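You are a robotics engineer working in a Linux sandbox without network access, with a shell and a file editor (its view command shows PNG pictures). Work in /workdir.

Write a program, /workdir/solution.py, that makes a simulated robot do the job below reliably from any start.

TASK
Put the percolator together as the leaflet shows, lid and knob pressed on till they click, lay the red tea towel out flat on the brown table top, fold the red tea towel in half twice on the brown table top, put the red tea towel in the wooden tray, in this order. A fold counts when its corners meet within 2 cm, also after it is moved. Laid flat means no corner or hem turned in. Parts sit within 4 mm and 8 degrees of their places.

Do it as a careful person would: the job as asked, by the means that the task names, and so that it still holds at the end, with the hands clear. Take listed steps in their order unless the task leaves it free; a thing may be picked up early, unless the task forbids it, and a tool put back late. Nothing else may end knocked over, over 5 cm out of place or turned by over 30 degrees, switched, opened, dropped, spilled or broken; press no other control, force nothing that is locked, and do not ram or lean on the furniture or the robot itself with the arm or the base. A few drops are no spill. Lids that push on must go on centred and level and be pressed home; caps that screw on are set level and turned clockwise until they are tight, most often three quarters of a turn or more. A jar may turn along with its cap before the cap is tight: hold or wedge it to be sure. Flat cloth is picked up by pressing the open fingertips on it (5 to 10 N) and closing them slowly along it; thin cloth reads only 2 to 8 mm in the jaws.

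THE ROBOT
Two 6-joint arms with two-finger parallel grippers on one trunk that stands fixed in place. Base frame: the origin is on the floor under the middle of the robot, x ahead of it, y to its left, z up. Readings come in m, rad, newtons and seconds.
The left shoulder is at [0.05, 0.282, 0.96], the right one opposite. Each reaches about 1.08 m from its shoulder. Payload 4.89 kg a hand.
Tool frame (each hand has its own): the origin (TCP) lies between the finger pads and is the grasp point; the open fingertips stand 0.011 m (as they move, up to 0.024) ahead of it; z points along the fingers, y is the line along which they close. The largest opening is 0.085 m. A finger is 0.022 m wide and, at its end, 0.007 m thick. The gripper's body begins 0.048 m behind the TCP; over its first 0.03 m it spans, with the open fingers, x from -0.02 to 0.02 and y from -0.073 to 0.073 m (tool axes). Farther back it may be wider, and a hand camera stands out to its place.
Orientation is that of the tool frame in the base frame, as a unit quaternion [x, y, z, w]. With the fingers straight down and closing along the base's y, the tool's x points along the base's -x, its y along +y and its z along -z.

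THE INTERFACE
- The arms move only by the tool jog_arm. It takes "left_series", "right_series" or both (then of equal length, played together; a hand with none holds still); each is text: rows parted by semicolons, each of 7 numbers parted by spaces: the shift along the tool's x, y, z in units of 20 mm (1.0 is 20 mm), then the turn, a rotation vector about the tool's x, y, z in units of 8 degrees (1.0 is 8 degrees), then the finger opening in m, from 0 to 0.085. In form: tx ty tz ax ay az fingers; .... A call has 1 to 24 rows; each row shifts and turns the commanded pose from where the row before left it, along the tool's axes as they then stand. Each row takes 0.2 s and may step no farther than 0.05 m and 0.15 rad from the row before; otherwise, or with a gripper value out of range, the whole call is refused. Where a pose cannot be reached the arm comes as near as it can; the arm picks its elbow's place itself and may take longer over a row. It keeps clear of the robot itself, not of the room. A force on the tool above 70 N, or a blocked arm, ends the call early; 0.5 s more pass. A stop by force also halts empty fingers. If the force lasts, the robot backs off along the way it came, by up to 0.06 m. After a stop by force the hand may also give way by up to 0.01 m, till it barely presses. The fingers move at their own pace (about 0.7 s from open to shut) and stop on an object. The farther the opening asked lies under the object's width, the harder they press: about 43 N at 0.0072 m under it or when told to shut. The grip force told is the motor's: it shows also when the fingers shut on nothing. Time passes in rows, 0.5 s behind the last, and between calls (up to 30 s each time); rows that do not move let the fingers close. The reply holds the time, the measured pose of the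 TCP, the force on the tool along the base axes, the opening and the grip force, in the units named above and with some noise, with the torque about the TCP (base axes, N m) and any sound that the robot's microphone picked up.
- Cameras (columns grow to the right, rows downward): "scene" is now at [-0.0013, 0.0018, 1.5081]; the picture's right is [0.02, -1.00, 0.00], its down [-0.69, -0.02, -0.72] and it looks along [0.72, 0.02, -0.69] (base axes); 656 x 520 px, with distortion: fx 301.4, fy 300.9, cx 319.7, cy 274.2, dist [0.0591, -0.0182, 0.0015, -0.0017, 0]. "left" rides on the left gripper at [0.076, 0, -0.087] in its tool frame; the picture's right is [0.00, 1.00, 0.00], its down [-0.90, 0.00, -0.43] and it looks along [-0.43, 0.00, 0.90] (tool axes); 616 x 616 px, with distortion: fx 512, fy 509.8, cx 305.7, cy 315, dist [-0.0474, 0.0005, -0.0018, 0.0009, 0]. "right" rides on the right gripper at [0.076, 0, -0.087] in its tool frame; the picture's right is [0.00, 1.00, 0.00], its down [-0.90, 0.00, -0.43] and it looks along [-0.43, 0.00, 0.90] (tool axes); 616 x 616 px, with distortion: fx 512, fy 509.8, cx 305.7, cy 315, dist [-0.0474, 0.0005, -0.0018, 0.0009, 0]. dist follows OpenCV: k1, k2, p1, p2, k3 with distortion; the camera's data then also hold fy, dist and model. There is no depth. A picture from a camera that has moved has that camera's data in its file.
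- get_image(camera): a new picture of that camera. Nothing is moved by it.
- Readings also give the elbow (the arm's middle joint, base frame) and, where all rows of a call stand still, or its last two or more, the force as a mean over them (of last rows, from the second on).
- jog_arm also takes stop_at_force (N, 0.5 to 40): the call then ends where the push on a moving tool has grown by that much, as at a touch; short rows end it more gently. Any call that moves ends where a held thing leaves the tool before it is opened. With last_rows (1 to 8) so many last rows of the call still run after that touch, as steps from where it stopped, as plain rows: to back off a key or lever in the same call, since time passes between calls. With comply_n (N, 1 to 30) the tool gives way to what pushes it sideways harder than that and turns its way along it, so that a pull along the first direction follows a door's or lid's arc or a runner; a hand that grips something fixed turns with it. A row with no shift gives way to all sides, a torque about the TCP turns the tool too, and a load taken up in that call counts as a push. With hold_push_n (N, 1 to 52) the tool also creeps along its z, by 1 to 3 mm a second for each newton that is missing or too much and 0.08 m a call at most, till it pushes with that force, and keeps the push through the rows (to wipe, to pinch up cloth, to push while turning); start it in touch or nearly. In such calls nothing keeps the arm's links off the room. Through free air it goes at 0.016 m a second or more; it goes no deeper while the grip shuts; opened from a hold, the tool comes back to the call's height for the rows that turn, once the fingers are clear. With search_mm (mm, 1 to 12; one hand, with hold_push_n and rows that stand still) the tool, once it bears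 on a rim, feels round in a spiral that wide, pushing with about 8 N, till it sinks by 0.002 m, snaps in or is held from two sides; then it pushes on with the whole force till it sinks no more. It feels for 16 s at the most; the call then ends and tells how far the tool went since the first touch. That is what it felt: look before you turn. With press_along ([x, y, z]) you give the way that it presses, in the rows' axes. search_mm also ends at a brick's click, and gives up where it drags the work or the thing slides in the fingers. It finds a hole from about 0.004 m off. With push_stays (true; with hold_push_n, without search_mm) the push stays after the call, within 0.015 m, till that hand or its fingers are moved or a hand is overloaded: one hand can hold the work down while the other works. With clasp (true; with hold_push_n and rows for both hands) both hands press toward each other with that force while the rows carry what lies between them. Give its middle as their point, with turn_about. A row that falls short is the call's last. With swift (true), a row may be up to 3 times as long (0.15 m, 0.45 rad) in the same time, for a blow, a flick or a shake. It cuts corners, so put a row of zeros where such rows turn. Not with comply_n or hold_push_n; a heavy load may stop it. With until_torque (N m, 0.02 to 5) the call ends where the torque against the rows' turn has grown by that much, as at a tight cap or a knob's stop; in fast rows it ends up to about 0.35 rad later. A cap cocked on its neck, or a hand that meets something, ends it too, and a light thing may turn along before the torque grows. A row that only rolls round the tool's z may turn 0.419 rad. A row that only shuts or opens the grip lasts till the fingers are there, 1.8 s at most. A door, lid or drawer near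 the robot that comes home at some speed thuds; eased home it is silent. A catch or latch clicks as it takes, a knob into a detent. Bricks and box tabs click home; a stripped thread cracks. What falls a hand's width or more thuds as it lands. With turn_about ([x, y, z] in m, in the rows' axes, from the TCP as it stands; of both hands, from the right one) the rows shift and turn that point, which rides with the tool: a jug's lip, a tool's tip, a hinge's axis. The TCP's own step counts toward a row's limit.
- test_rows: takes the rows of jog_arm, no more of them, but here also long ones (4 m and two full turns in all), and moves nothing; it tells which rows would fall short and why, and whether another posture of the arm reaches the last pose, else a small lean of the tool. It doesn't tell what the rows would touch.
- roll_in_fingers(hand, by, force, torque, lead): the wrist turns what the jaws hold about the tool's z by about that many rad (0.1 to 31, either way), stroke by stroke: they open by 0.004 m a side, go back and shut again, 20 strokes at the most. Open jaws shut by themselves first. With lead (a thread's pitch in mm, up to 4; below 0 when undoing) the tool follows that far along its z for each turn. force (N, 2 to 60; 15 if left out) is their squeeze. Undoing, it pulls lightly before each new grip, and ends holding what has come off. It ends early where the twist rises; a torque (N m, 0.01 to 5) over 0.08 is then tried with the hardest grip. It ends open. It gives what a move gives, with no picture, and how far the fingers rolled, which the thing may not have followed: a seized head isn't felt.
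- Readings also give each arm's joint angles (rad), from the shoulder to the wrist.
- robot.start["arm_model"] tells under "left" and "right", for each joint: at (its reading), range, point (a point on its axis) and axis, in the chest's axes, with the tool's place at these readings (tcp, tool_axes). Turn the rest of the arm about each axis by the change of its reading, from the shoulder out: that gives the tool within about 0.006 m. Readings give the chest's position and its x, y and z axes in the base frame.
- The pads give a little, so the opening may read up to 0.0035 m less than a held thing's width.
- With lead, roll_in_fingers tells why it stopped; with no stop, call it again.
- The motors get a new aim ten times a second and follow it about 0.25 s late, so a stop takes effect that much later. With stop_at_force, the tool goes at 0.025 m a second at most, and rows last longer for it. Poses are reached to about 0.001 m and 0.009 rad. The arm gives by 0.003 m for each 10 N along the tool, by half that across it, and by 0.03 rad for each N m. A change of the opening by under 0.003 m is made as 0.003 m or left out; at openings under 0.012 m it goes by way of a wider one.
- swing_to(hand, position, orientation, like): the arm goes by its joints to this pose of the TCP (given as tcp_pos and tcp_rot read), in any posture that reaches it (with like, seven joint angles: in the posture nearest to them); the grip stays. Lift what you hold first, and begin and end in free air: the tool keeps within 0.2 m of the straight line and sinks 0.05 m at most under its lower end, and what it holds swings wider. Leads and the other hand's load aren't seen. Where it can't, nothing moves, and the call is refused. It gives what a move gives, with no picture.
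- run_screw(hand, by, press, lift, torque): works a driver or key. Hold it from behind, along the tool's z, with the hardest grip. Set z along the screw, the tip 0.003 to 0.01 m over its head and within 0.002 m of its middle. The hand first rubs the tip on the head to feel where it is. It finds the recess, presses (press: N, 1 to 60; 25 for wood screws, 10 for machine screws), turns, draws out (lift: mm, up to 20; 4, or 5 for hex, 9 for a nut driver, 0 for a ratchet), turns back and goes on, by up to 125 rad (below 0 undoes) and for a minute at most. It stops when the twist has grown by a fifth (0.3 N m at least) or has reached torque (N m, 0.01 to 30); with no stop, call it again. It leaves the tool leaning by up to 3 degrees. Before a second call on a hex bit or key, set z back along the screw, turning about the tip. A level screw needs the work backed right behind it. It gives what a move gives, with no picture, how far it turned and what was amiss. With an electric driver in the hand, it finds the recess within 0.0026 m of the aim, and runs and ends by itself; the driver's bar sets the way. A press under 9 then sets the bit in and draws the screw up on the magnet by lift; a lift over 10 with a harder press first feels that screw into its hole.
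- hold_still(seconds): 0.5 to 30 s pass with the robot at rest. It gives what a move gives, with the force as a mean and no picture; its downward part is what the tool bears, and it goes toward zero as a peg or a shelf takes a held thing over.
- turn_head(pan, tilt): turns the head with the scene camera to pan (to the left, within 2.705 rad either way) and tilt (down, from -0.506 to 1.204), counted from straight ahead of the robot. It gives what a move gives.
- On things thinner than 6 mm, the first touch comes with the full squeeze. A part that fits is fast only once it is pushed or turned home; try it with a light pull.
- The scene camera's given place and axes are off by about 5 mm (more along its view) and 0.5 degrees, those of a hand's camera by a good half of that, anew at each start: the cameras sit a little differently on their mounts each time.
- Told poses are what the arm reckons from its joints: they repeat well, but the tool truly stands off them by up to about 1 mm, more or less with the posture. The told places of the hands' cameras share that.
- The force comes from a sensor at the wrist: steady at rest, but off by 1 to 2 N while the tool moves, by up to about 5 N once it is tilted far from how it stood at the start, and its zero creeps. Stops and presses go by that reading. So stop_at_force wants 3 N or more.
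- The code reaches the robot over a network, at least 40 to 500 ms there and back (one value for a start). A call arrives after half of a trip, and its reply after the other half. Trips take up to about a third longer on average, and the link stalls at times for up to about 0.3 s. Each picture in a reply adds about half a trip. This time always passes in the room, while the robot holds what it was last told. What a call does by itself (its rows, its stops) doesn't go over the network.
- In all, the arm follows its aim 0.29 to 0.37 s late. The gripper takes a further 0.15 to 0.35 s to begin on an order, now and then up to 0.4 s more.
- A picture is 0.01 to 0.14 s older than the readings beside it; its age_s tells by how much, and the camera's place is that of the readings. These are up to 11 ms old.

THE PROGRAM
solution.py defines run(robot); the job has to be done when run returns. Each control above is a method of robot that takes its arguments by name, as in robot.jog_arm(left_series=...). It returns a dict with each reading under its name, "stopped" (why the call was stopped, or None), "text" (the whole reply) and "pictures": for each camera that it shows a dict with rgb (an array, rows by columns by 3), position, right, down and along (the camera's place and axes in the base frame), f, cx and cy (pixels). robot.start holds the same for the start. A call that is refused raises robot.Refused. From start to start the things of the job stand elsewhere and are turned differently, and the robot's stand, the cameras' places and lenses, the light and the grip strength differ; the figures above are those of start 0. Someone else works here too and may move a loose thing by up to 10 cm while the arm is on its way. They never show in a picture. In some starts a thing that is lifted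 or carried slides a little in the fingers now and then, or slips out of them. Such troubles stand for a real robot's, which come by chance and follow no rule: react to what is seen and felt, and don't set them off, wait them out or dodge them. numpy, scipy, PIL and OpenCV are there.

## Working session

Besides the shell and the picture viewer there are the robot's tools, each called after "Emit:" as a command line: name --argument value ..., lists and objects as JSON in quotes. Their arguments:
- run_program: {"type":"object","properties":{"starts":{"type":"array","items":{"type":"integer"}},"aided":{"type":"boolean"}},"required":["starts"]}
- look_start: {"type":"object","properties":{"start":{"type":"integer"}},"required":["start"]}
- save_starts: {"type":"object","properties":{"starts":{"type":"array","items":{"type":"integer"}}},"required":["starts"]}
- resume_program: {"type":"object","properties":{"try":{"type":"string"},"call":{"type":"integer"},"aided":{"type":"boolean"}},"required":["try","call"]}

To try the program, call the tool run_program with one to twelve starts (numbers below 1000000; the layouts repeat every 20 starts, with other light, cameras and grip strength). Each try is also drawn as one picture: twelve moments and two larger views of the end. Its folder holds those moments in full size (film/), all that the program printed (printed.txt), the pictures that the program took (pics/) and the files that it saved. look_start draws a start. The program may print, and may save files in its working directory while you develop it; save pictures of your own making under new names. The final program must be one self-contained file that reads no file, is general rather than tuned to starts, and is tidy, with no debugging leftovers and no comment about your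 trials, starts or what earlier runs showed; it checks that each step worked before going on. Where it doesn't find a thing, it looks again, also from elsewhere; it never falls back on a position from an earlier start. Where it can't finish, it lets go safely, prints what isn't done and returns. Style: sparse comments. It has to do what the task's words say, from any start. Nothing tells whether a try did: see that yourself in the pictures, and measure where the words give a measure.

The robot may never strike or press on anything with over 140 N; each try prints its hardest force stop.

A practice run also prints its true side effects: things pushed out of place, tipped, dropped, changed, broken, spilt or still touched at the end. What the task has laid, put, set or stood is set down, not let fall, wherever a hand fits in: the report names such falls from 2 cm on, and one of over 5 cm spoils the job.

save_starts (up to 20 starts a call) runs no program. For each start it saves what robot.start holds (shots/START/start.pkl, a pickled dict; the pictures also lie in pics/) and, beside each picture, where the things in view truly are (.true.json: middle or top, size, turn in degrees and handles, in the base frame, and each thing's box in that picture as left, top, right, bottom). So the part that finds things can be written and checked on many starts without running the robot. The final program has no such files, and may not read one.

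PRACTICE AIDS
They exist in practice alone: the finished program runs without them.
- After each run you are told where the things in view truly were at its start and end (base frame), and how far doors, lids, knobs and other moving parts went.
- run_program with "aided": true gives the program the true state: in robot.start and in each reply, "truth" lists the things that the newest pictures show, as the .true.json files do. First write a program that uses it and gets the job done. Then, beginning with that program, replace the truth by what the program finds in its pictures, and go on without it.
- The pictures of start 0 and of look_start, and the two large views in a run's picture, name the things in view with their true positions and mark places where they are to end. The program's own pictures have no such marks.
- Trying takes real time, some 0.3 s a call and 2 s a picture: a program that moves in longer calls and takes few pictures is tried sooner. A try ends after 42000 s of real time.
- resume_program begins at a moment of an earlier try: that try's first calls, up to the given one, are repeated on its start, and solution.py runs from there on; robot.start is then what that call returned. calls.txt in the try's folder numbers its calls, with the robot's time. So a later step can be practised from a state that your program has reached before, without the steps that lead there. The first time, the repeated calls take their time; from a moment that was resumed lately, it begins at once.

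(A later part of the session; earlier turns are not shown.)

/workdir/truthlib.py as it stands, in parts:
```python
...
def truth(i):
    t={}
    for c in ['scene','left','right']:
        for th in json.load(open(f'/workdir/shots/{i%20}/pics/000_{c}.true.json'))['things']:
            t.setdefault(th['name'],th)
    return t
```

View /workdir/v/a.png

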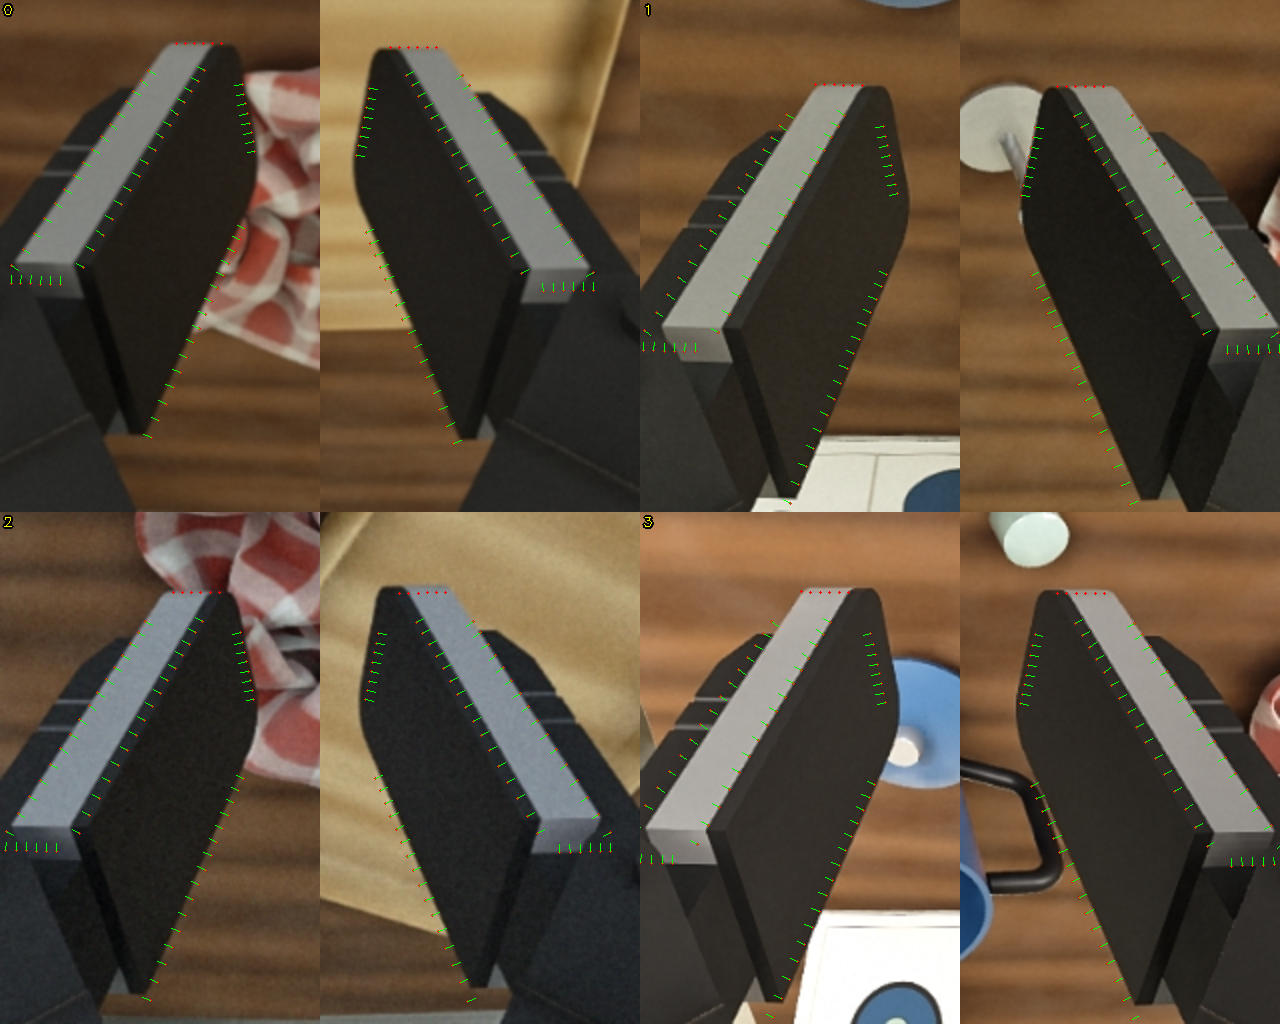

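```bash
cd /workdir; ls; ls dev runs
```

```text
dev
last.sh
mk.sh
mont.py
pics
runs
shots
solution.py
start0
t1.py
t2.py
t3.py
t4.py
truthlib.py
v
vis.py
dev:
base.py
cv.py
e1.py
e2.py
e3.py
e4.py
e5.py
fit.py
kin.py

runs:
002_start0
003_start18
004_start1
004_start12
004_start5
004_start9
005_start1
005_start12
005_start5
005_start9
006_start1
006_start11
006_start12
006_start19
006_start2
006_start8
```

```bash
cd /workdir; cat dev/base.py dev/kin.py
```

```text
import numpy as np, cv2, time, pickle
from scipy.spatial.transform import Rotation as Rot
from scipy import ndimage as ndi
np.set_printoptions(precision=4, suppress=True, linewidth=160)
DOWN = np.diag([-1.0, 1.0, -1.0])
def rz(a): return Rot.from_rotvec([0,0,a]).as_matrix()
def ry(a): return Rot.from_rotvec([0,a,0]).as_matrix()
def rx(a): return Rot.from_rotvec([a,0,0]).as_matrix()
def tool(yaw=0., lean=0., roll=0.):
    return rz(np.radians(yaw)) @ ry(-np.radians(lean)) @ rz(np.radians(roll)) @ DOWN
_log=open('log.txt','w')
def log(*a): print(*a,file=_log,flush=True)
class Bot:
    def __init__(s, robot):
        s.robot=robot; s.r=robot.start
        s.cmd={h:s.pose(h) for h in('left','right')}
        s.w={h:min(0.085,s.r[h+'_width']) for h in('left','right')}
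    def pose(s,h):
        return np.array(s.r[h+'_tcp_pos'],float), Rot.from_quat(s.r[h+'_tcp_rot']).as_matrix()
    def rows(s,h,poses):
        p0,R0=s.cmd[h]; out=[]
        for p,R,w in poses:
            d=R0.T@(p-p0)/0.02; a=Rot.from_matrix(R0.T@R).as_rotvec()/np.radians(8)
            out.append(' '.join('%.5f'%v for v in (*d,*a,w))); p0,R0=p,R
        return '; '.join(out)
    def line(s,h,p,R=None,w=None,step=0.045,astep=0.14,n=None):
        p0,R0=s.cmd[h]; p=np.array(p0 if p is None else p,float); R=R0 if R is None else R
        w=s.w[h] if w is None else w
        rv=Rot.from_matrix(R0.T@R).as_rotvec()
        n=n or max(1,int(np.ceil(max(np.linalg.norm(p-p0)/step,np.linalg.norm(rv)/astep))))
        return [(p0+(p-p0)*k/n,R0@Rot.from_rotvec(rv*k/n).as_matrix(),w) for k in range(1,n+1)]
    def play(s,paths,**kw):
        n=max(len(v) for v in paths.values())
        paths={h:v+[v[-1]]*(n-len(v)) for h,v in paths.items()}
        for i in range(0,n,24):
            a={h+'_series':s.rows(h,v[i:i+24]) for h,v in paths.items()}
            s.r=s.robot.jog_arm(**a,**kw)
            if s.extra(): log('!!',s.r['time'],[e[:200] for e in s.extra()])
            for h,v in paths.items():
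                p,R,w=v[min(n,i+24)-1]; s.cmd[h]=(p,R); s.w[h]=w
            if s.r['stopped'] or kw.get('hold_push_n') or 'out of reach' in s.r['text']:
                for h in paths: s.cmd[h]=s.pose(h)
                if s.r['stopped']: break
        return s.r
    def go(s,h,p=None,R=None,w=None,step=0.045,n=None,**kw):
        r=s.play({h:s.line(h,p,R,w,step,n=n)},**kw)
        return r
    def show(s,h,tag=''):
        p,R=s.pose(h); c,C=s.cmd[h]
        log(tag,h[0],'t',s.r['time'],p,'e',((p-c)*1000).round(1),'F',s.r[h+'_contact_force'],'w',s.r[h+'_width'],s.r[h+'_gripper_force'],(s.r['stopped'] or '')[:70])
    def extra(s):
        return [l for l in s.r['text'].split('\n') if not l.startswith(('left_','right_','time','chest','head','left joints','right joints','stopped in'))]
    def pic(s,c):
        r=s.robot.get_image(camera=c); s.last=r
        return r['pictures'][c]
    def truth(s,name,r=None):
        for t in (r or s.last).get('truth') or []:
            if t['name']==name: return t
    def towel(s,cam,tag=''):
        s.pic(cam); t=s.truth('red tea towel')
        if t is None: log(tag,'no towel'); return None
        c=np.array(t['own_corners']); log(tag,'T',c.tolist(),t['lies_open'],t['top_z']); return c
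    def both(s,L,Rr,step=0.045,**kw):
        a=s.line('left',*L,step=step); c=s.line('right',*Rr,step=step); n=max(len(a),len(c))
        return s.play({'left':s.line('left',*L,n=n),'right':s.line('right',*Rr,n=n)},**kw)
    def wait(s,t): s.r=s.robot.hold_still(seconds=t)
class Arm:
    def __init__(s, model, chest):
        use=[i for i,a in enumerate(model['axis']) if np.any(a)]
        s.use=use
        s.at=np.array(model['at'])[use]; s.range=np.array(model['range'])[use]
        s.point=np.array(model['point'])[use]+chest; s.axis=np.array(model['axis'])[use]
        s.axis/=np.linalg.norm(s.axis,axis=1)[:,None]
        s.tcp=np.array(model['tcp'])+chest; s.axes=Rot.from_matrix(np.array(model['tool_axes']).T).as_matrix()
    def fk(s,q):
        turns=Rot.from_rotvec(s.axis*(q-s.at)[:,None]).as_matrix()
        R=np.eye(3); t=np.zeros(3); P=[]; A=[]
        for T,p,a in zip(turns,s.point,s.axis):
            P.append(R@p+t); A.append(R@a)
            t=t+R@(p-T@p); R=R@T
        return R@s.tcp+t,R@s.axes,np.array(P),np.array(A)
    def ik(s,p,R,q,iters=40):
        q=np.array(q,float)
        for _ in range(iters):
            p0,R0,P,A=s.fk(q)
            e=np.r_[p-p0,0.3*Rot.from_matrix(R@R0.T).as_rotvec()]
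            if np.linalg.norm(e)<2e-4: return q
            J=np.vstack([np.cross(A,p0-P).T,0.3*A.T])
            d=np.linalg.solve(J.T@J+1e-4*np.eye(6),J.T@e)
            q=np.clip(q+d*min(1,0.4/np.abs(d).max()),s.range[:,0],s.range[:,1])
        return None
```

```bash
cd /workdir; cat dev/cv.py dev/fit.py; cat t4.py; cat mont.py vis.py truthlib.py mk.sh last.sh
```

```text
TABLE=0.74
class View:
    def __init__(s,pic):
        s.rgb=np.asarray(pic['rgb']); s.pos=np.array(pic['position'],float)
        s.R=Rot.from_matrix(np.array([pic['right'],pic['down'],pic['along']],float).T).as_matrix()
        s.K=np.array([[pic['f'],0,pic['cx']],[0,pic.get('fy',pic['f']),pic['cy']],[0,0,1.]])
        s.dist=np.array(pic.get('dist',np.zeros(5)),float)
    def project(s,P):
        c=(np.asarray(P,float)-s.pos)@s.R
        z=np.maximum(c[...,2],1e-3); x=np.clip(c[...,0]/z,-1.7,1.7); y=np.clip(c[...,1]/z,-1.7,1.7)
        k1,k2,p1,p2,k3=s.dist; r=x*x+y*y; rr=np.minimum(r,2.5); g=1+rr*(k1+rr*(k2+rr*k3))
        u=x*g+2*p1*x*y+p2*(r+2*x*x); v=y*g+p1*(r+2*y*y)+2*p2*x*y
        return np.stack([s.K[0,0]*u+s.K[0,2],s.K[1,1]*v+s.K[1,2]],-1)
    def rays(s,uv):
        n=cv2.undistortPoints(np.asarray(uv,float).reshape(-1,1,2),s.K,s.dist).reshape(-1,2)
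        return np.c_[n,np.ones(len(n))]@s.R.T
    def onto(s,uv,z):
        d=s.rays(uv); return s.pos+d*((z-s.pos[2])/d[:,2])[:,None]
def finger_mask(width=0.085):
    m=np.full((616,616),255,np.uint8); s=(0.085-width)*2050
    for side in(-1,1):
        pts=np.array([[305,470],[240-s,372],[175-s,372],[160-s,440],[185-s*1.1,616],[330,616]],float)
        pts[:,0]=306+side*pts[:,0]; cv2.fillPoly(m,[pts.astype(np.int32)],0)
    return m
def chroma(rgb,sigma=1.0):
    x=np.log(cv2.GaussianBlur(rgb.astype(np.float32),(0,0),sigma)+4)
    return x[...,0]-x[...,1],x[...,1]-x[...,2],x.mean(2)
class Plan:
    """A picture redrawn as seen from straight above, a pixel to the millimetre: rows run along x, columns along y."""
    def __init__(s,view,box,z=TABLE,mask=None):
        s.x0,s.y0=box[0],box[2]; s.view=view
        X,Y=np.meshgrid(np.arange(box[0],box[1],0.001),np.arange(box[2],box[3],0.001),indexing='ij')
        uv=view.project(np.stack([X,Y,np.full_like(X,z)],-1)).astype(np.float32)
        s.rgb=cv2.remap(view.rgb,uv,None,cv2.INTER_LINEAR,borderMode=cv2.BORDER_REPLICATE)
        s.seen=cv2.remap(np.full(view.rgb.shape[:2],255,np.uint8) if mask is None else mask,uv,None,cv2.INTER_NEAREST)>0
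    def world(s,px): return np.asarray(px,float)[...,::-1]*0.001+[s.x0,s.y0]
    def pixel(s,xy): return ((np.asarray(xy,float)[...,:2]-[s.x0,s.y0])*1000)[...,::-1]
def disk(r): return cv2.getStructuringElement(cv2.MORPH_ELLIPSE,(2*r+1,2*r+1))
def cloth_mask(rgb,seen):
    a,b,l=chroma(rgb)
    aw,bw,lw=(np.median(c[seen]) for c in(a,b,l))
    for _ in range(2):
        f=(b-bw)-0.3*(a-aw)
        wood=seen&(np.abs(f)<0.12)&(np.abs(a-aw)<0.17)
        aw,bw,lw=(np.median(c[wood]) for c in(a,b,l))
    f=(b-bw)-0.3*(a-aw)
    red=seen&(a-aw>0.2)&(f<-0.15)&(l>lw-0.6)
    red=cv2.morphologyEx(red.astype(np.uint8),cv2.MORPH_OPEN,disk(2))
    if red.sum()<100: return None,a
    near=cv2.dilate(red,disk(28))>0
    w=(wood&~near).astype(np.float32)+1e-6*wood
    w=np.maximum(w,0.05*wood)
    small=lambda m: cv2.resize(cv2.GaussianBlur(cv2.resize(m,None,fx=0.125,fy=0.125,interpolation=cv2.INTER_AREA),(0,0),4),m.shape[::-1])
    level=small(f*w)/(small(w.astype(np.float32))+1e-6)
    cut=0.55*np.median(f[red>0])+0.45*level
    m=(seen&near&(f<cut)&(a-aw>-0.62)&((l>lw-0.25)|(a-aw>-0.1))).astype(np.uint8)
    m=cv2.morphologyEx(m,cv2.MORPH_OPEN,disk(1))
    m=cv2.morphologyEx(m,cv2.MORPH_CLOSE,disk(2))
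    n,lab=cv2.connectedComponents(m)
    k=np.bincount(lab[red>0],minlength=n); k[0]=0
    c=max(cv2.findContours((lab==k.argmax()).astype(np.uint8),cv2.RETR_EXTERNAL,cv2.CHAIN_APPROX_NONE)[0],key=cv2.contourArea)
    return cv2.drawContours(np.zeros_like(m),[c],0,1,-1),a
def outline(mask):
    c=max(cv2.findContours(mask,cv2.RETR_EXTERNAL,cv2.CHAIN_APPROX_NONE)[0],key=cv2.contourArea)[:,0].astype(float)
    c=ndi.gaussian_filter1d(c,1.2,axis=0,mode='wrap'); c=np.vstack([c,c[:1]])
    t=np.r_[0,np.cumsum(np.linalg.norm(np.diff(c,axis=0),axis=1))]; u=np.arange(0,t[-1],1.0)
    return np.c_[np.interp(u,t,c[:,0]),np.interp(u,t,c[:,1])]
def cross(a,b): return a[...,0]*b[...,1]-a[...,1]*b[...,0]
def unit(v): return v/np.linalg.norm(v,axis=-1,keepdims=True)
def find_tips(plan,mask,redness):
    c=outline(mask); n=len(c)
    sign=np.sign(cross(c,np.roll(c,-1,0)).sum())
    u,v=unit(c-np.roll(c,12,0)),unit(np.roll(c,-12,0)-c)
    turn=np.degrees(np.arctan2(sign*cross(u,v),(u*v).sum(1)))
    gx,gy=cv2.Sobel(redness,cv2.CV_32F,1,0,ksize=5),cv2.Sobel(redness,cv2.CV_32F,0,1,ksize=5)
    g=gx+1j*gy; inner=cv2.erode(mask,disk(4))>0; rim=cv2.distanceTransform(plan.seen.astype(np.uint8),cv2.DIST_L2,3,) 
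    tips=[]
    for i in np.flatnonzero((turn>40)&(turn==ndi.maximum_filter1d(turn,21,mode='wrap'))):
        dirs=[];mids=[];bend=0
        for sgn in(1,-1):
            q=c[(i+sgn*np.arange(5,30))%n]; m=q.mean(0); _,sv,vt=np.linalg.svd(q-m)
            d=vt[0]*np.sign(vt[0]@(m-c[i])); dirs.append(d); mids.append(m); bend=max(bend,sv[1]/5)
        angle=np.degrees(np.arccos(np.clip(dirs[0]@dirs[1],-1,1)))
        if not 25<angle<150: continue
        at=mids[0]+dirs[0]*cross(mids[1]-mids[0],dirs[1])/cross(dirs[0],dirs[1])
        blunt=np.linalg.norm(at-c[i])
        if blunt>6: at=c[i]
        x,y=np.round(c[i]).astype(int)
        if rim[y,x]<8 or min(x,y,mask.shape[1]-x,mask.shape[0]-y)<8: continue
        zone=np.zeros_like(mask); cv2.circle(zone,(int(x),int(y)),48,1,-1)
        h=g[(zone>0)&inner]; e=np.abs(h)**2
        weave=(e*np.exp(4j*np.angle(h))).sum()/(e.sum()+1e-9)
        along=min((weave*np.exp(-4j*np.arctan2(d[1],d[0]))).real for d in dirs)
        tips.append(dict(at=plan.world(at),edges=[d[::-1] for d in dirs],angle=angle,bend=bend,blunt=blunt,along=along))
    for t in tips:
        t['score']=t['along']-abs(t['angle']-90)/40-max(0,t['bend']-0.3)/2-max(0,t['blunt']-2.5)/8
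    return sorted(tips,key=lambda t:-t['score'])
MOUNT_AT=np.array([0.0764,0.0,-0.0868])
_s,_c=np.sin(np.radians(25.48)),np.cos(np.radians(25.48))
MOUNT=np.array([[0,1,0],[-_c,0,-_s],[-_s,0,_c]]).T
def sample(img,uv):
    shape=uv.shape[:-1]; flat=uv.reshape(-1,2).astype(np.float32); n=len(flat)
    flat=np.pad(flat,((0,-n%1024),(0,0))).reshape(-1,1024,2)
    out=cv2.remap(img,flat,None,cv2.INTER_LINEAR,borderMode=cv2.BORDER_REPLICATE)
    return out.reshape(-1,*img.shape[2:])[:n].reshape(*shape,*img.shape[2:])
def tone(view):
    if not hasattr(view,'tone'):
        view.tone=cv2.GaussianBlur(np.sqrt(view.rgb.astype(np.float32)+4),(0,0),0.8)
    return view.tone
def normals(view,P,T):
    uv=view.project(P); t=unit(view.project(P+1e-4*T)-uv+1e-12)
    return uv,np.stack([t[...,1],-t[...,0]],-1)
def steps(view,uv,n,sign):
    d=sample(tone(view),uv+n*0.7)-sample(tone(view),uv-n*0.7)
    return np.where(sign==0,np.sqrt((d*d).mean(-1)),np.maximum(0,sign*d.mean(-1)))
def in_sight(view,uv):
    m=getattr(view,'mask',None)
    h,w=view.rgb.shape[:2]
    ok=(uv[...,0]>2)&(uv[...,1]>2)&(uv[...,0]<w-3)&(uv[...,1]<h-3)
    return ok if m is None else ok&(sample(m,uv)>200)
def fit_edges(view,model,x,prior,reaches=(6,3,1.5)):
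    """Moves a model's edges (points, tangents, polarities) onto the picture's; gives the parameters and the share of edge found."""
    x=np.array(x,float); x0=x.copy(); prior=np.array(prior,float); share=0.0
    for reach in reaches:
        P,T,sign=model(x); uv,n=normals(view,P,T)
        off=np.arange(-reach-0.5,reach+0.51,0.5)
        s=steps(view,uv[:,None]+off[:,None]*n[:,None],n[:,None],sign[:,None])
        peak=(s[:,1:-1]>=s[:,:-2])&(s[:,1:-1]>s[:,2:])
        k=(peak*s[:,1:-1]*np.exp(-0.5*(off[1:-1]/reach)**2)).argmax(1)+1; i=np.arange(len(k))
        a,b,c=s[i,k-1],s[i,k],s[i,k+1]
        seen=in_sight(view,uv); good=seen&peak[i,k-1]&(b>0.22)
        if good.sum()<8: return x,0.0
        aim=uv+(off[k]+0.25*(a-c)/np.minimum(a-2*b+c,-1e-6)*good)[:,None]*n
        miss=lambda y:((view.project(model(y)[0])-aim)*n).sum(1)
        for _ in range(5):
            r=miss(x); J=np.stack([(miss(x+e*1e-3)-r)*1e3 for e in np.diag(prior)],1)
            w=good*np.minimum(b,0.8)/(1+(r/(0.35*reach))**2)**2
            x=x-prior*np.linalg.solve(J.T@(J*w[:,None])+np.eye(len(x)),J.T@(w*r)+(x-x0)/prior)
        share=(good&(np.abs(miss(x))<0.9)).sum()/max(seen.sum(),0.5*len(seen))
    return x,share
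PAD=[0.0425,0.0438,0.0501,0.011,-0.011,0.011,-0.0265,0.0105]
def pad_edges(side,pad=None):
    face,joint,back,near,far,tip,heel,nose=PAD if pad is None else pad
    lines=[((near,joint,heel+0.002),(near,joint,tip-0.006),-1,16),((near,back,tip-0.006),(near,back,heel+0.002),-1,16),
           ((far,face,heel+0.002),(far,face,tip-0.007),-1,16),((far+0.006,face,tip),(near-0.006,face,tip),-1,8),
           ((near,back-0.001,heel),(near,joint+0.001,heel),-1,6),((near,joint,nose),(near,back-0.001,nose),0,6)]
    P=np.vstack([np.linspace(a,b,n) for a,b,_,n in lines]); T=np.vstack([[np.subtract(b,a)]*n for a,b,_,n in lines])
    sign=np.concatenate([[s]*n for _,_,s,n in lines])
    return P*[1,side,1],unit(T)*[1,side,1],sign*side
def calibrate(pic,pad=None):
    """The hand camera's true seat on the tool, from where it sees the open finger pads."""
    view=View(pic); view.pos,view.R=MOUNT_AT,MOUNT
    P,T,sign=(np.concatenate(v) for v in zip(pad_edges(1,pad),pad_edges(-1,pad)))
    g=np.arange(-0.009,0.0091,0.0006); shifts=np.stack(np.meshgrid(g,g,g),-1).reshape(-1,3)
    uv,n=normals(view,P,T); coarse=View(pic); coarse.tone=cv2.GaussianBlur(tone(view),(0,0),1.2)
    score=np.minimum(steps(coarse,view.project(P[::2]+shifts[:,None]),n[::2],sign[::2]),0.6).mean(1)
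    model=lambda x:(Rot.from_rotvec(x[3:]).apply(P)+x[:3],T,sign)
    x,share=fit_edges(view,model,np.r_[shifts[score.argmax()],0,0,0],[0.01]*3+[0.01]*3,(4,2.5,1.5,1.5))
    back=Rot.from_rotvec(-x[3:]).as_matrix()
    return back@(MOUNT_AT-x[:3]),back@MOUNT,share,x
exec(open('dev/base.py').read().replace("open('log.txt','w')","None")); exec(open('dev/cv.py').read()); exec(open('dev/fit.py').read())
from vis import load; from mont import mont; from truthlib import truth
if __name__=='__main__':
  ms=[];rs=[]
  for i in range(20):
    d=pickle.load(open(f'shots/{i}/start.pkl','rb'))
    for h in('left','right'):
        R=Rot.from_quat(d[h+'_tcp_rot']).as_matrix(); v=View(d['pictures'][h]); ms.append(R.T@(v.pos-d[h+'_tcp_pos'])); rs.append(Rot.from_matrix(MOUNT.T@R.T@v.R).as_rotvec())
  print(np.mean(ms,0)*1000,np.degrees(np.mean(rs,0)))
  ims=[]
  for i,h in[(0,'left'),(3,'right'),(6,'left'),(9,'right')]:
    pic=load(f'shots/{i}/pics/000_{h}.png'); t0=time.time(); at,R,sh,x=calibrate(pic); print(x,sh,time.time()-t0)
    v=View(pic); v.pos,v.R=at,R; im=cv2.resize(pic['rgb'][:,:,::-1],None,fx=2,fy=2)
    for s in(1,-1):
        P,T,sg=pad_edges(s); uv,n=normals(v,P,T)
        for p,q,g in zip(uv,n,sg):
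            cv2.circle(im,tuple((p*2+0.5).round().astype(int)),1,(0,0,255),-1)
            if g: cv2.line(im,tuple((p*2+0.5).round().astype(int)),tuple((p*2+0.5+q*g*8).round().astype(int)),(0,255,0))
    ims.append(np.hstack([im[720:,:320],im[720:,912:]]))
  mont(ims,2,'v/a.png',1)
import sys,cv2,numpy as np
def mont(files,cols,out,scale=1.0,crop=None,labels=None):
    ims=[]
    for i,f in enumerate(files):
        im=cv2.imread(f) if isinstance(f,str) else f
        if crop: im=im[crop[1]:crop[3],crop[0]:crop[2]]
        im=cv2.resize(im,None,fx=scale,fy=scale,interpolation=cv2.INTER_CUBIC if scale>1 else cv2.INTER_AREA)
        im=im.copy()
        lab=labels[i] if labels else (f[-28:] if isinstance(f,str) else str(i))
        cv2.putText(im,lab,(3,14),0,0.45,(0,0,0),3);cv2.putText(im,lab,(3,14),0,0.45,(0,255,255),1)
        ims.append(im)
    h=max(i.shape[0] for i in ims);w=max(i.shape[1] for i in ims)
    rows=(len(ims)+cols-1)//cols
    M=np.zeros((rows*h,cols*w,3),np.uint8)
    for i,im in enumerate(ims):
        M[i//cols*h:i//cols*h+im.shape[0],i%cols*w:i%cols*w+im.shape[1]]=im
    cv2.imwrite(out,M)
if __name__=='__main__':
    mont(sys.argv[4:],int(sys.argv[2]),sys.argv[1],float(sys.argv[3]))
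import numpy as np,cv2,json
def load(f):
    d=json.load(open(f[:-4]+'.json')); p={k:(np.array(v) if isinstance(v,list) else v) for k,v in d.items()}
    p['rgb']=cv2.imread(f)[:,:,::-1].copy(); return p
import json,numpy as np
def truth(i):
    t={}
    for c in ['scene','left','right']:
        for th in json.load(open(f'/workdir/shots/{i%20}/pics/000_{c}.true.json'))['things']:
            t.setdefault(th['name'],th)
    return t
#!/bin/bash
cat "$@" > /workdir/solution.py
#!/bin/bash
n=$(ls runs | sed 's/_.*//' | sort -n | tail -1); ls -d runs/${1:-$n}_* | sort -V
```

View /workdir/start0/pics/000_scene.png

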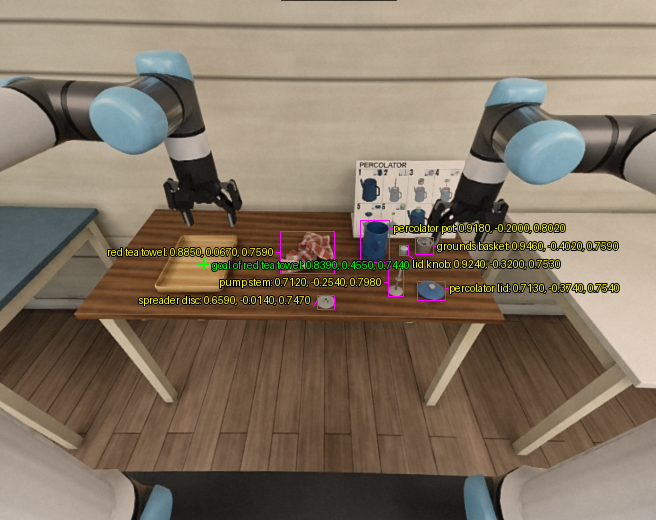

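View /workdir/shots/0/pics/000_right.png

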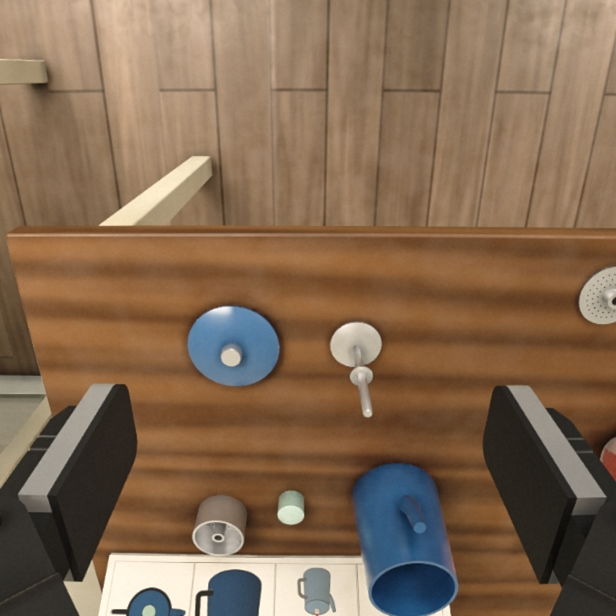

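```bash
cd /workdir; python -c "
from truthlib import truth
import json
for k,v in truth(0).items(): print(k, json.dumps(v)[:600])
"; cat dev/e5.py
```

```text
percolator pot {"name": "percolator pot", "centre": [0.918, -0.2, 0.802], "size": [0.17, 0.1, 0.125], "yaw": 0.0, "tilt": 0, "foot_top_z": [0.74, 0.865], "box": [360, 220, 389, 262]}
pump stem {"name": "pump stem", "centre": [0.712, -0.254, 0.798], "size": [0.05, 0.05, 0.116], "yaw": -54.0, "tilt": 0, "foot_top_z": [0.74, 0.856], "box": [388, 266, 403, 296]}
grounds basket {"name": "grounds basket", "centre": [0.946, -0.402, 0.759], "size": [0.058, 0.057, 0.038], "yaw": -149.0, "tilt": 0, "foot_top_z": [0.74, 0.778], "box": [415, 237, 433, 254]}
spreader disc {"name": "spreader disc", "centre": [0.659, -0.014, 0.747], "size": [0.06, 0.057, 0.014], "yaw": -9.0, "tilt": 0, "foot_top_z": [0.74, 0.754], "box": [317, 295, 334, 309]}
percolator lid {"name": "percolator lid", "centre": [0.713, -0.374, 0.754], "size": [0.089, 0.089, 0.029], "yaw": 22.0, "tilt": 0, "foot_top_z": [0.74, 0.769], "box": [417, 281, 445, 300]}
lid knob {"name": "lid knob", "centre": [0.924, -0.32, 0.753], "size": [0.03, 0.03, 0.026], "yaw": 26.0, "tilt": 0, "foot_top_z": [0.74, 0.766], "box": [399, 245, 408, 255]}
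red tea towel {"name": "red tea towel", "centre": [0.885, 0.067, 0.759], "corners": [[0.786, 0.147, 0.753], [0.799, 0.057, 0.765], [1.004, -0.024, 0.763], [1.059, 0.069, 0.741]], "top_z": 0.803, "own_corners": [[0.805, 0.096, 0.741], [0.902, 0.114, 0.743], [1.059, 0.069, 0.741], [0.885, -0.024, 0.741]], "lies_open": 0.28, "box": [280, 231, 334, 273]}
brown table top {"name": "brown table top", "top": [0.91, 0.1, 0.74], "size": [1.34, 0.6], "yaw": -90.0}
wooden tray inside {"name": "wooden tray inside", "top": [0.839, 0.455, 0.744], "size": [0.204, 0.274], "yaw": -89.0}
def pinch(b,h,xy,R,w0,push=7,n=6):
    b.go(h,[*xy,0.80],R,w0)
    b.go(h,[*xy,0.772])
    b.go(h,[*xy,0.752],step=0.005,stop_at_force=4); b.show(h,'touch')
    p,R=b.cmd[h]
    b.play({h:[(p,R,w0)]*2+[(p,R,w0*(1-k/n)) for k in range(1,n+1)]+[(p,R,0)]*2},hold_push_n=push); b.show(h,'pinch')
def airgrab(b,h,o,cam):
    s=1 if h=='left' else -1
    b.wait(0.5)
    k=b.towel(cam,'hang'); i=k[:,2].argmin(); p=b.cmd[o][0]
    tip=np.array([0.76,0.14,0.89]); R=tool(-45*s,75)
    b.play({h:b.line(h,tip-R[:,2]*0.12,R,0.07),o:b.line(o,p+tip-k[i])})
    b.wait(0.5)
    k=b.towel(cam,'pre')
    b.go(h,k[i]+[0,0,0.014]-R[:,2]*0.006)
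    b.go(h,w=0,n=1); b.show(h,'air'); b.pic(h)
    D=np.linalg.norm(b.cmd['left'][0]-b.cmd['right'][0]); log('D',D)
    return i,D
def lay(b,yl,yr,H,x1=0.66):
    RL,RR=tool(0,35,-90),tool(0,35,90)
    x0=x1+H+0.05
    b.both(([x0,yl,0.765+H],RL),([x0,yr,0.765+H],RR)); b.wait(0.5); b.towel('scene','sheet')
    b.both(([x0-0.09,yl,0.765+H-0.07],RL),([x0-0.09,yr,0.765+H-0.07],RR),step=0.03)
    b.both(([x1,yl,0.785],RL),([x1,yr,0.785],RR),step=0.03)
def run(robot):
    b=Bot(robot)
    t=b.truth('red tea towel',robot.start); c=np.array(t['centre']); k=np.array(t['own_corners'])
    ty=b.truth('wooden tray inside',robot.start); a=np.radians(ty['yaw']); ymax=ty['top'][1]-0.11*abs(np.sin(a))-0.145*abs(np.cos(a))-0.03
    g=k[0]*0.55+c*0.45
    b.both(([0.55,0.38,1.05],tool(-30,40)),([g[0],g[1],0.84],tool(20,20),0.06))
    b.go('right',[g[0],g[1],0.773])
    b.go('right',w=0.0,n=1); b.show('right')
    b.both(([0.56,0.33,0.98],tool(-45,75)),([0.76,0.12,1.18],tool(25,45)))
    A,D=airgrab(b,'left','right','left')
    e=np.array([0.45,-0.9,0]); e/=np.linalg.norm(e)
    pl=np.array([0.72,0.18,1.12])
    b.both((pl,tool(-55,20)),(pl+e*min(D*0.85,0.25),tool(20,50)))
    b.go('right',w=0.085,n=1)
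    b.go('right',b.cmd['right'][0]-b.cmd['right'][1][:,2]*0.08)
    b.both(([0.76,0.16,1.34],tool(-40,45)),([0.56,-0.08,0.98],tool(45,75)))
    C,D=airgrab(b,'right','left','right')
    RL,RR=tool(0,35,-90),tool(0,35,90)
    m=np.array([0.78,ymax-0.2,1.12]); d=D*0.95
    b.both((m+[0,0.15,0.15],tool(-20,40,-45)),(m-[0,0.15,0.08],tool(25,55,45)))
    lay(b,ymax,ymax-d,0.2)
    b.go('right',w=0.04,n=1)
    b.go('right',b.cmd['right'][0]+[-0.03,0,0.08])
    b.go('right',[0.68,ymax-0.26,1.02],tool(0,0),0.085)
    k=b.towel('right','tri')
    o=[j for j in range(4) if j not in(A,(A+2)%4)]; j=max(o,key=lambda j:np.linalg.norm(k[j]-k[A]))
    L=np.linalg.norm(k[j]-k[A]); u=(k[A]-k[j])[:2]/L; n=np.array([u[1],-u[0]]); 
    if n@(k[(A+2)%4]-k[j])[:2]<0: n=-n
    log('A',A,'j',j,'L',L,u,n)
    R=tool(np.degrees(np.arctan2(u[1],u[0])),0); R=ry(-np.radians(10))@R
    b.go('right',[*k[j,:2],0.86],R,0.036); b.pic('right')
    pinch(b,'right',k[j,:2]+u*0.016+n*0.012,R,0.036); b.pic('right')
    b.both((b.cmd['left'][0]+[0.03,0,0.1],None),(b.cmd['right'][0]+[-0.02,0,0.1],None)); b.pic('right')
    L-=0.03
    b.both(([0.8,ymax,1.1],RL),([0.8,ymax-L,1.1],RR))
    lay(b,ymax,ymax-L,0.25)
    b.both((None,None,0.04),(None,None,0.04))
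    b.both((b.cmd['left'][0]+[-0.04,0,0.06],None),(b.cmd['right'][0]+[-0.04,0,0.06],None))
    b.both(([0.66,ymax-0.17,1.07],tool(0,0),0.085),([0.6,-0.3,1.0],tool(0,0),0.085))
    b.towel('left','flat')
```

```bash
cd /workdir; python - <<'E'
import re
s=open('dev/fit.py').read()
s=s.replace("tip-0.006),-1,16),((near,back,tip-0.006),(near,back,heel+0.002),-1,16),","tip-0.006),1,16),((near,back,tip-0.006),(near,back,heel+0.002),1,16),")
s=s.replace("tip-0.007),-1,16),((far+0.006,face,tip),(near-0.006,face,tip),-1,8),","tip-0.007),1,16),((far+0.006,face,tip),(near-0.006,face,tip),1,8),")
s=s.replace("(near,joint+0.001,heel),-1,6)","(near,joint+0.001,heel),1,6)")
s=s.replace("-0.0265,0.0105]","-0.025,0.0105]")
open('dev/fit.py','w').write(s)
E
python t4.py
```

```text
[ 76.442    0.0217 -86.7513] [-0.0118  0.0279 -0.0244]
[-0.0029  0.001   0.0079 -0.0004  0.0017 -0.0044] 0.35294117647058826 0.7357757091522217
[-0.0053 -0.0012  0.0029 -0.0018 -0.0024  0.0085] 0.3235294117647059 0.38462114334106445
[-0.0001 -0.0005  0.0016 -0.0008 -0.0009  0.0075] 0.3382352941176471 0.4071331024169922
[ 0.0014  0.0002 -0.0023 -0.      0.0026  0.0017] 0.36764705882352944 0.3752717971801758
```

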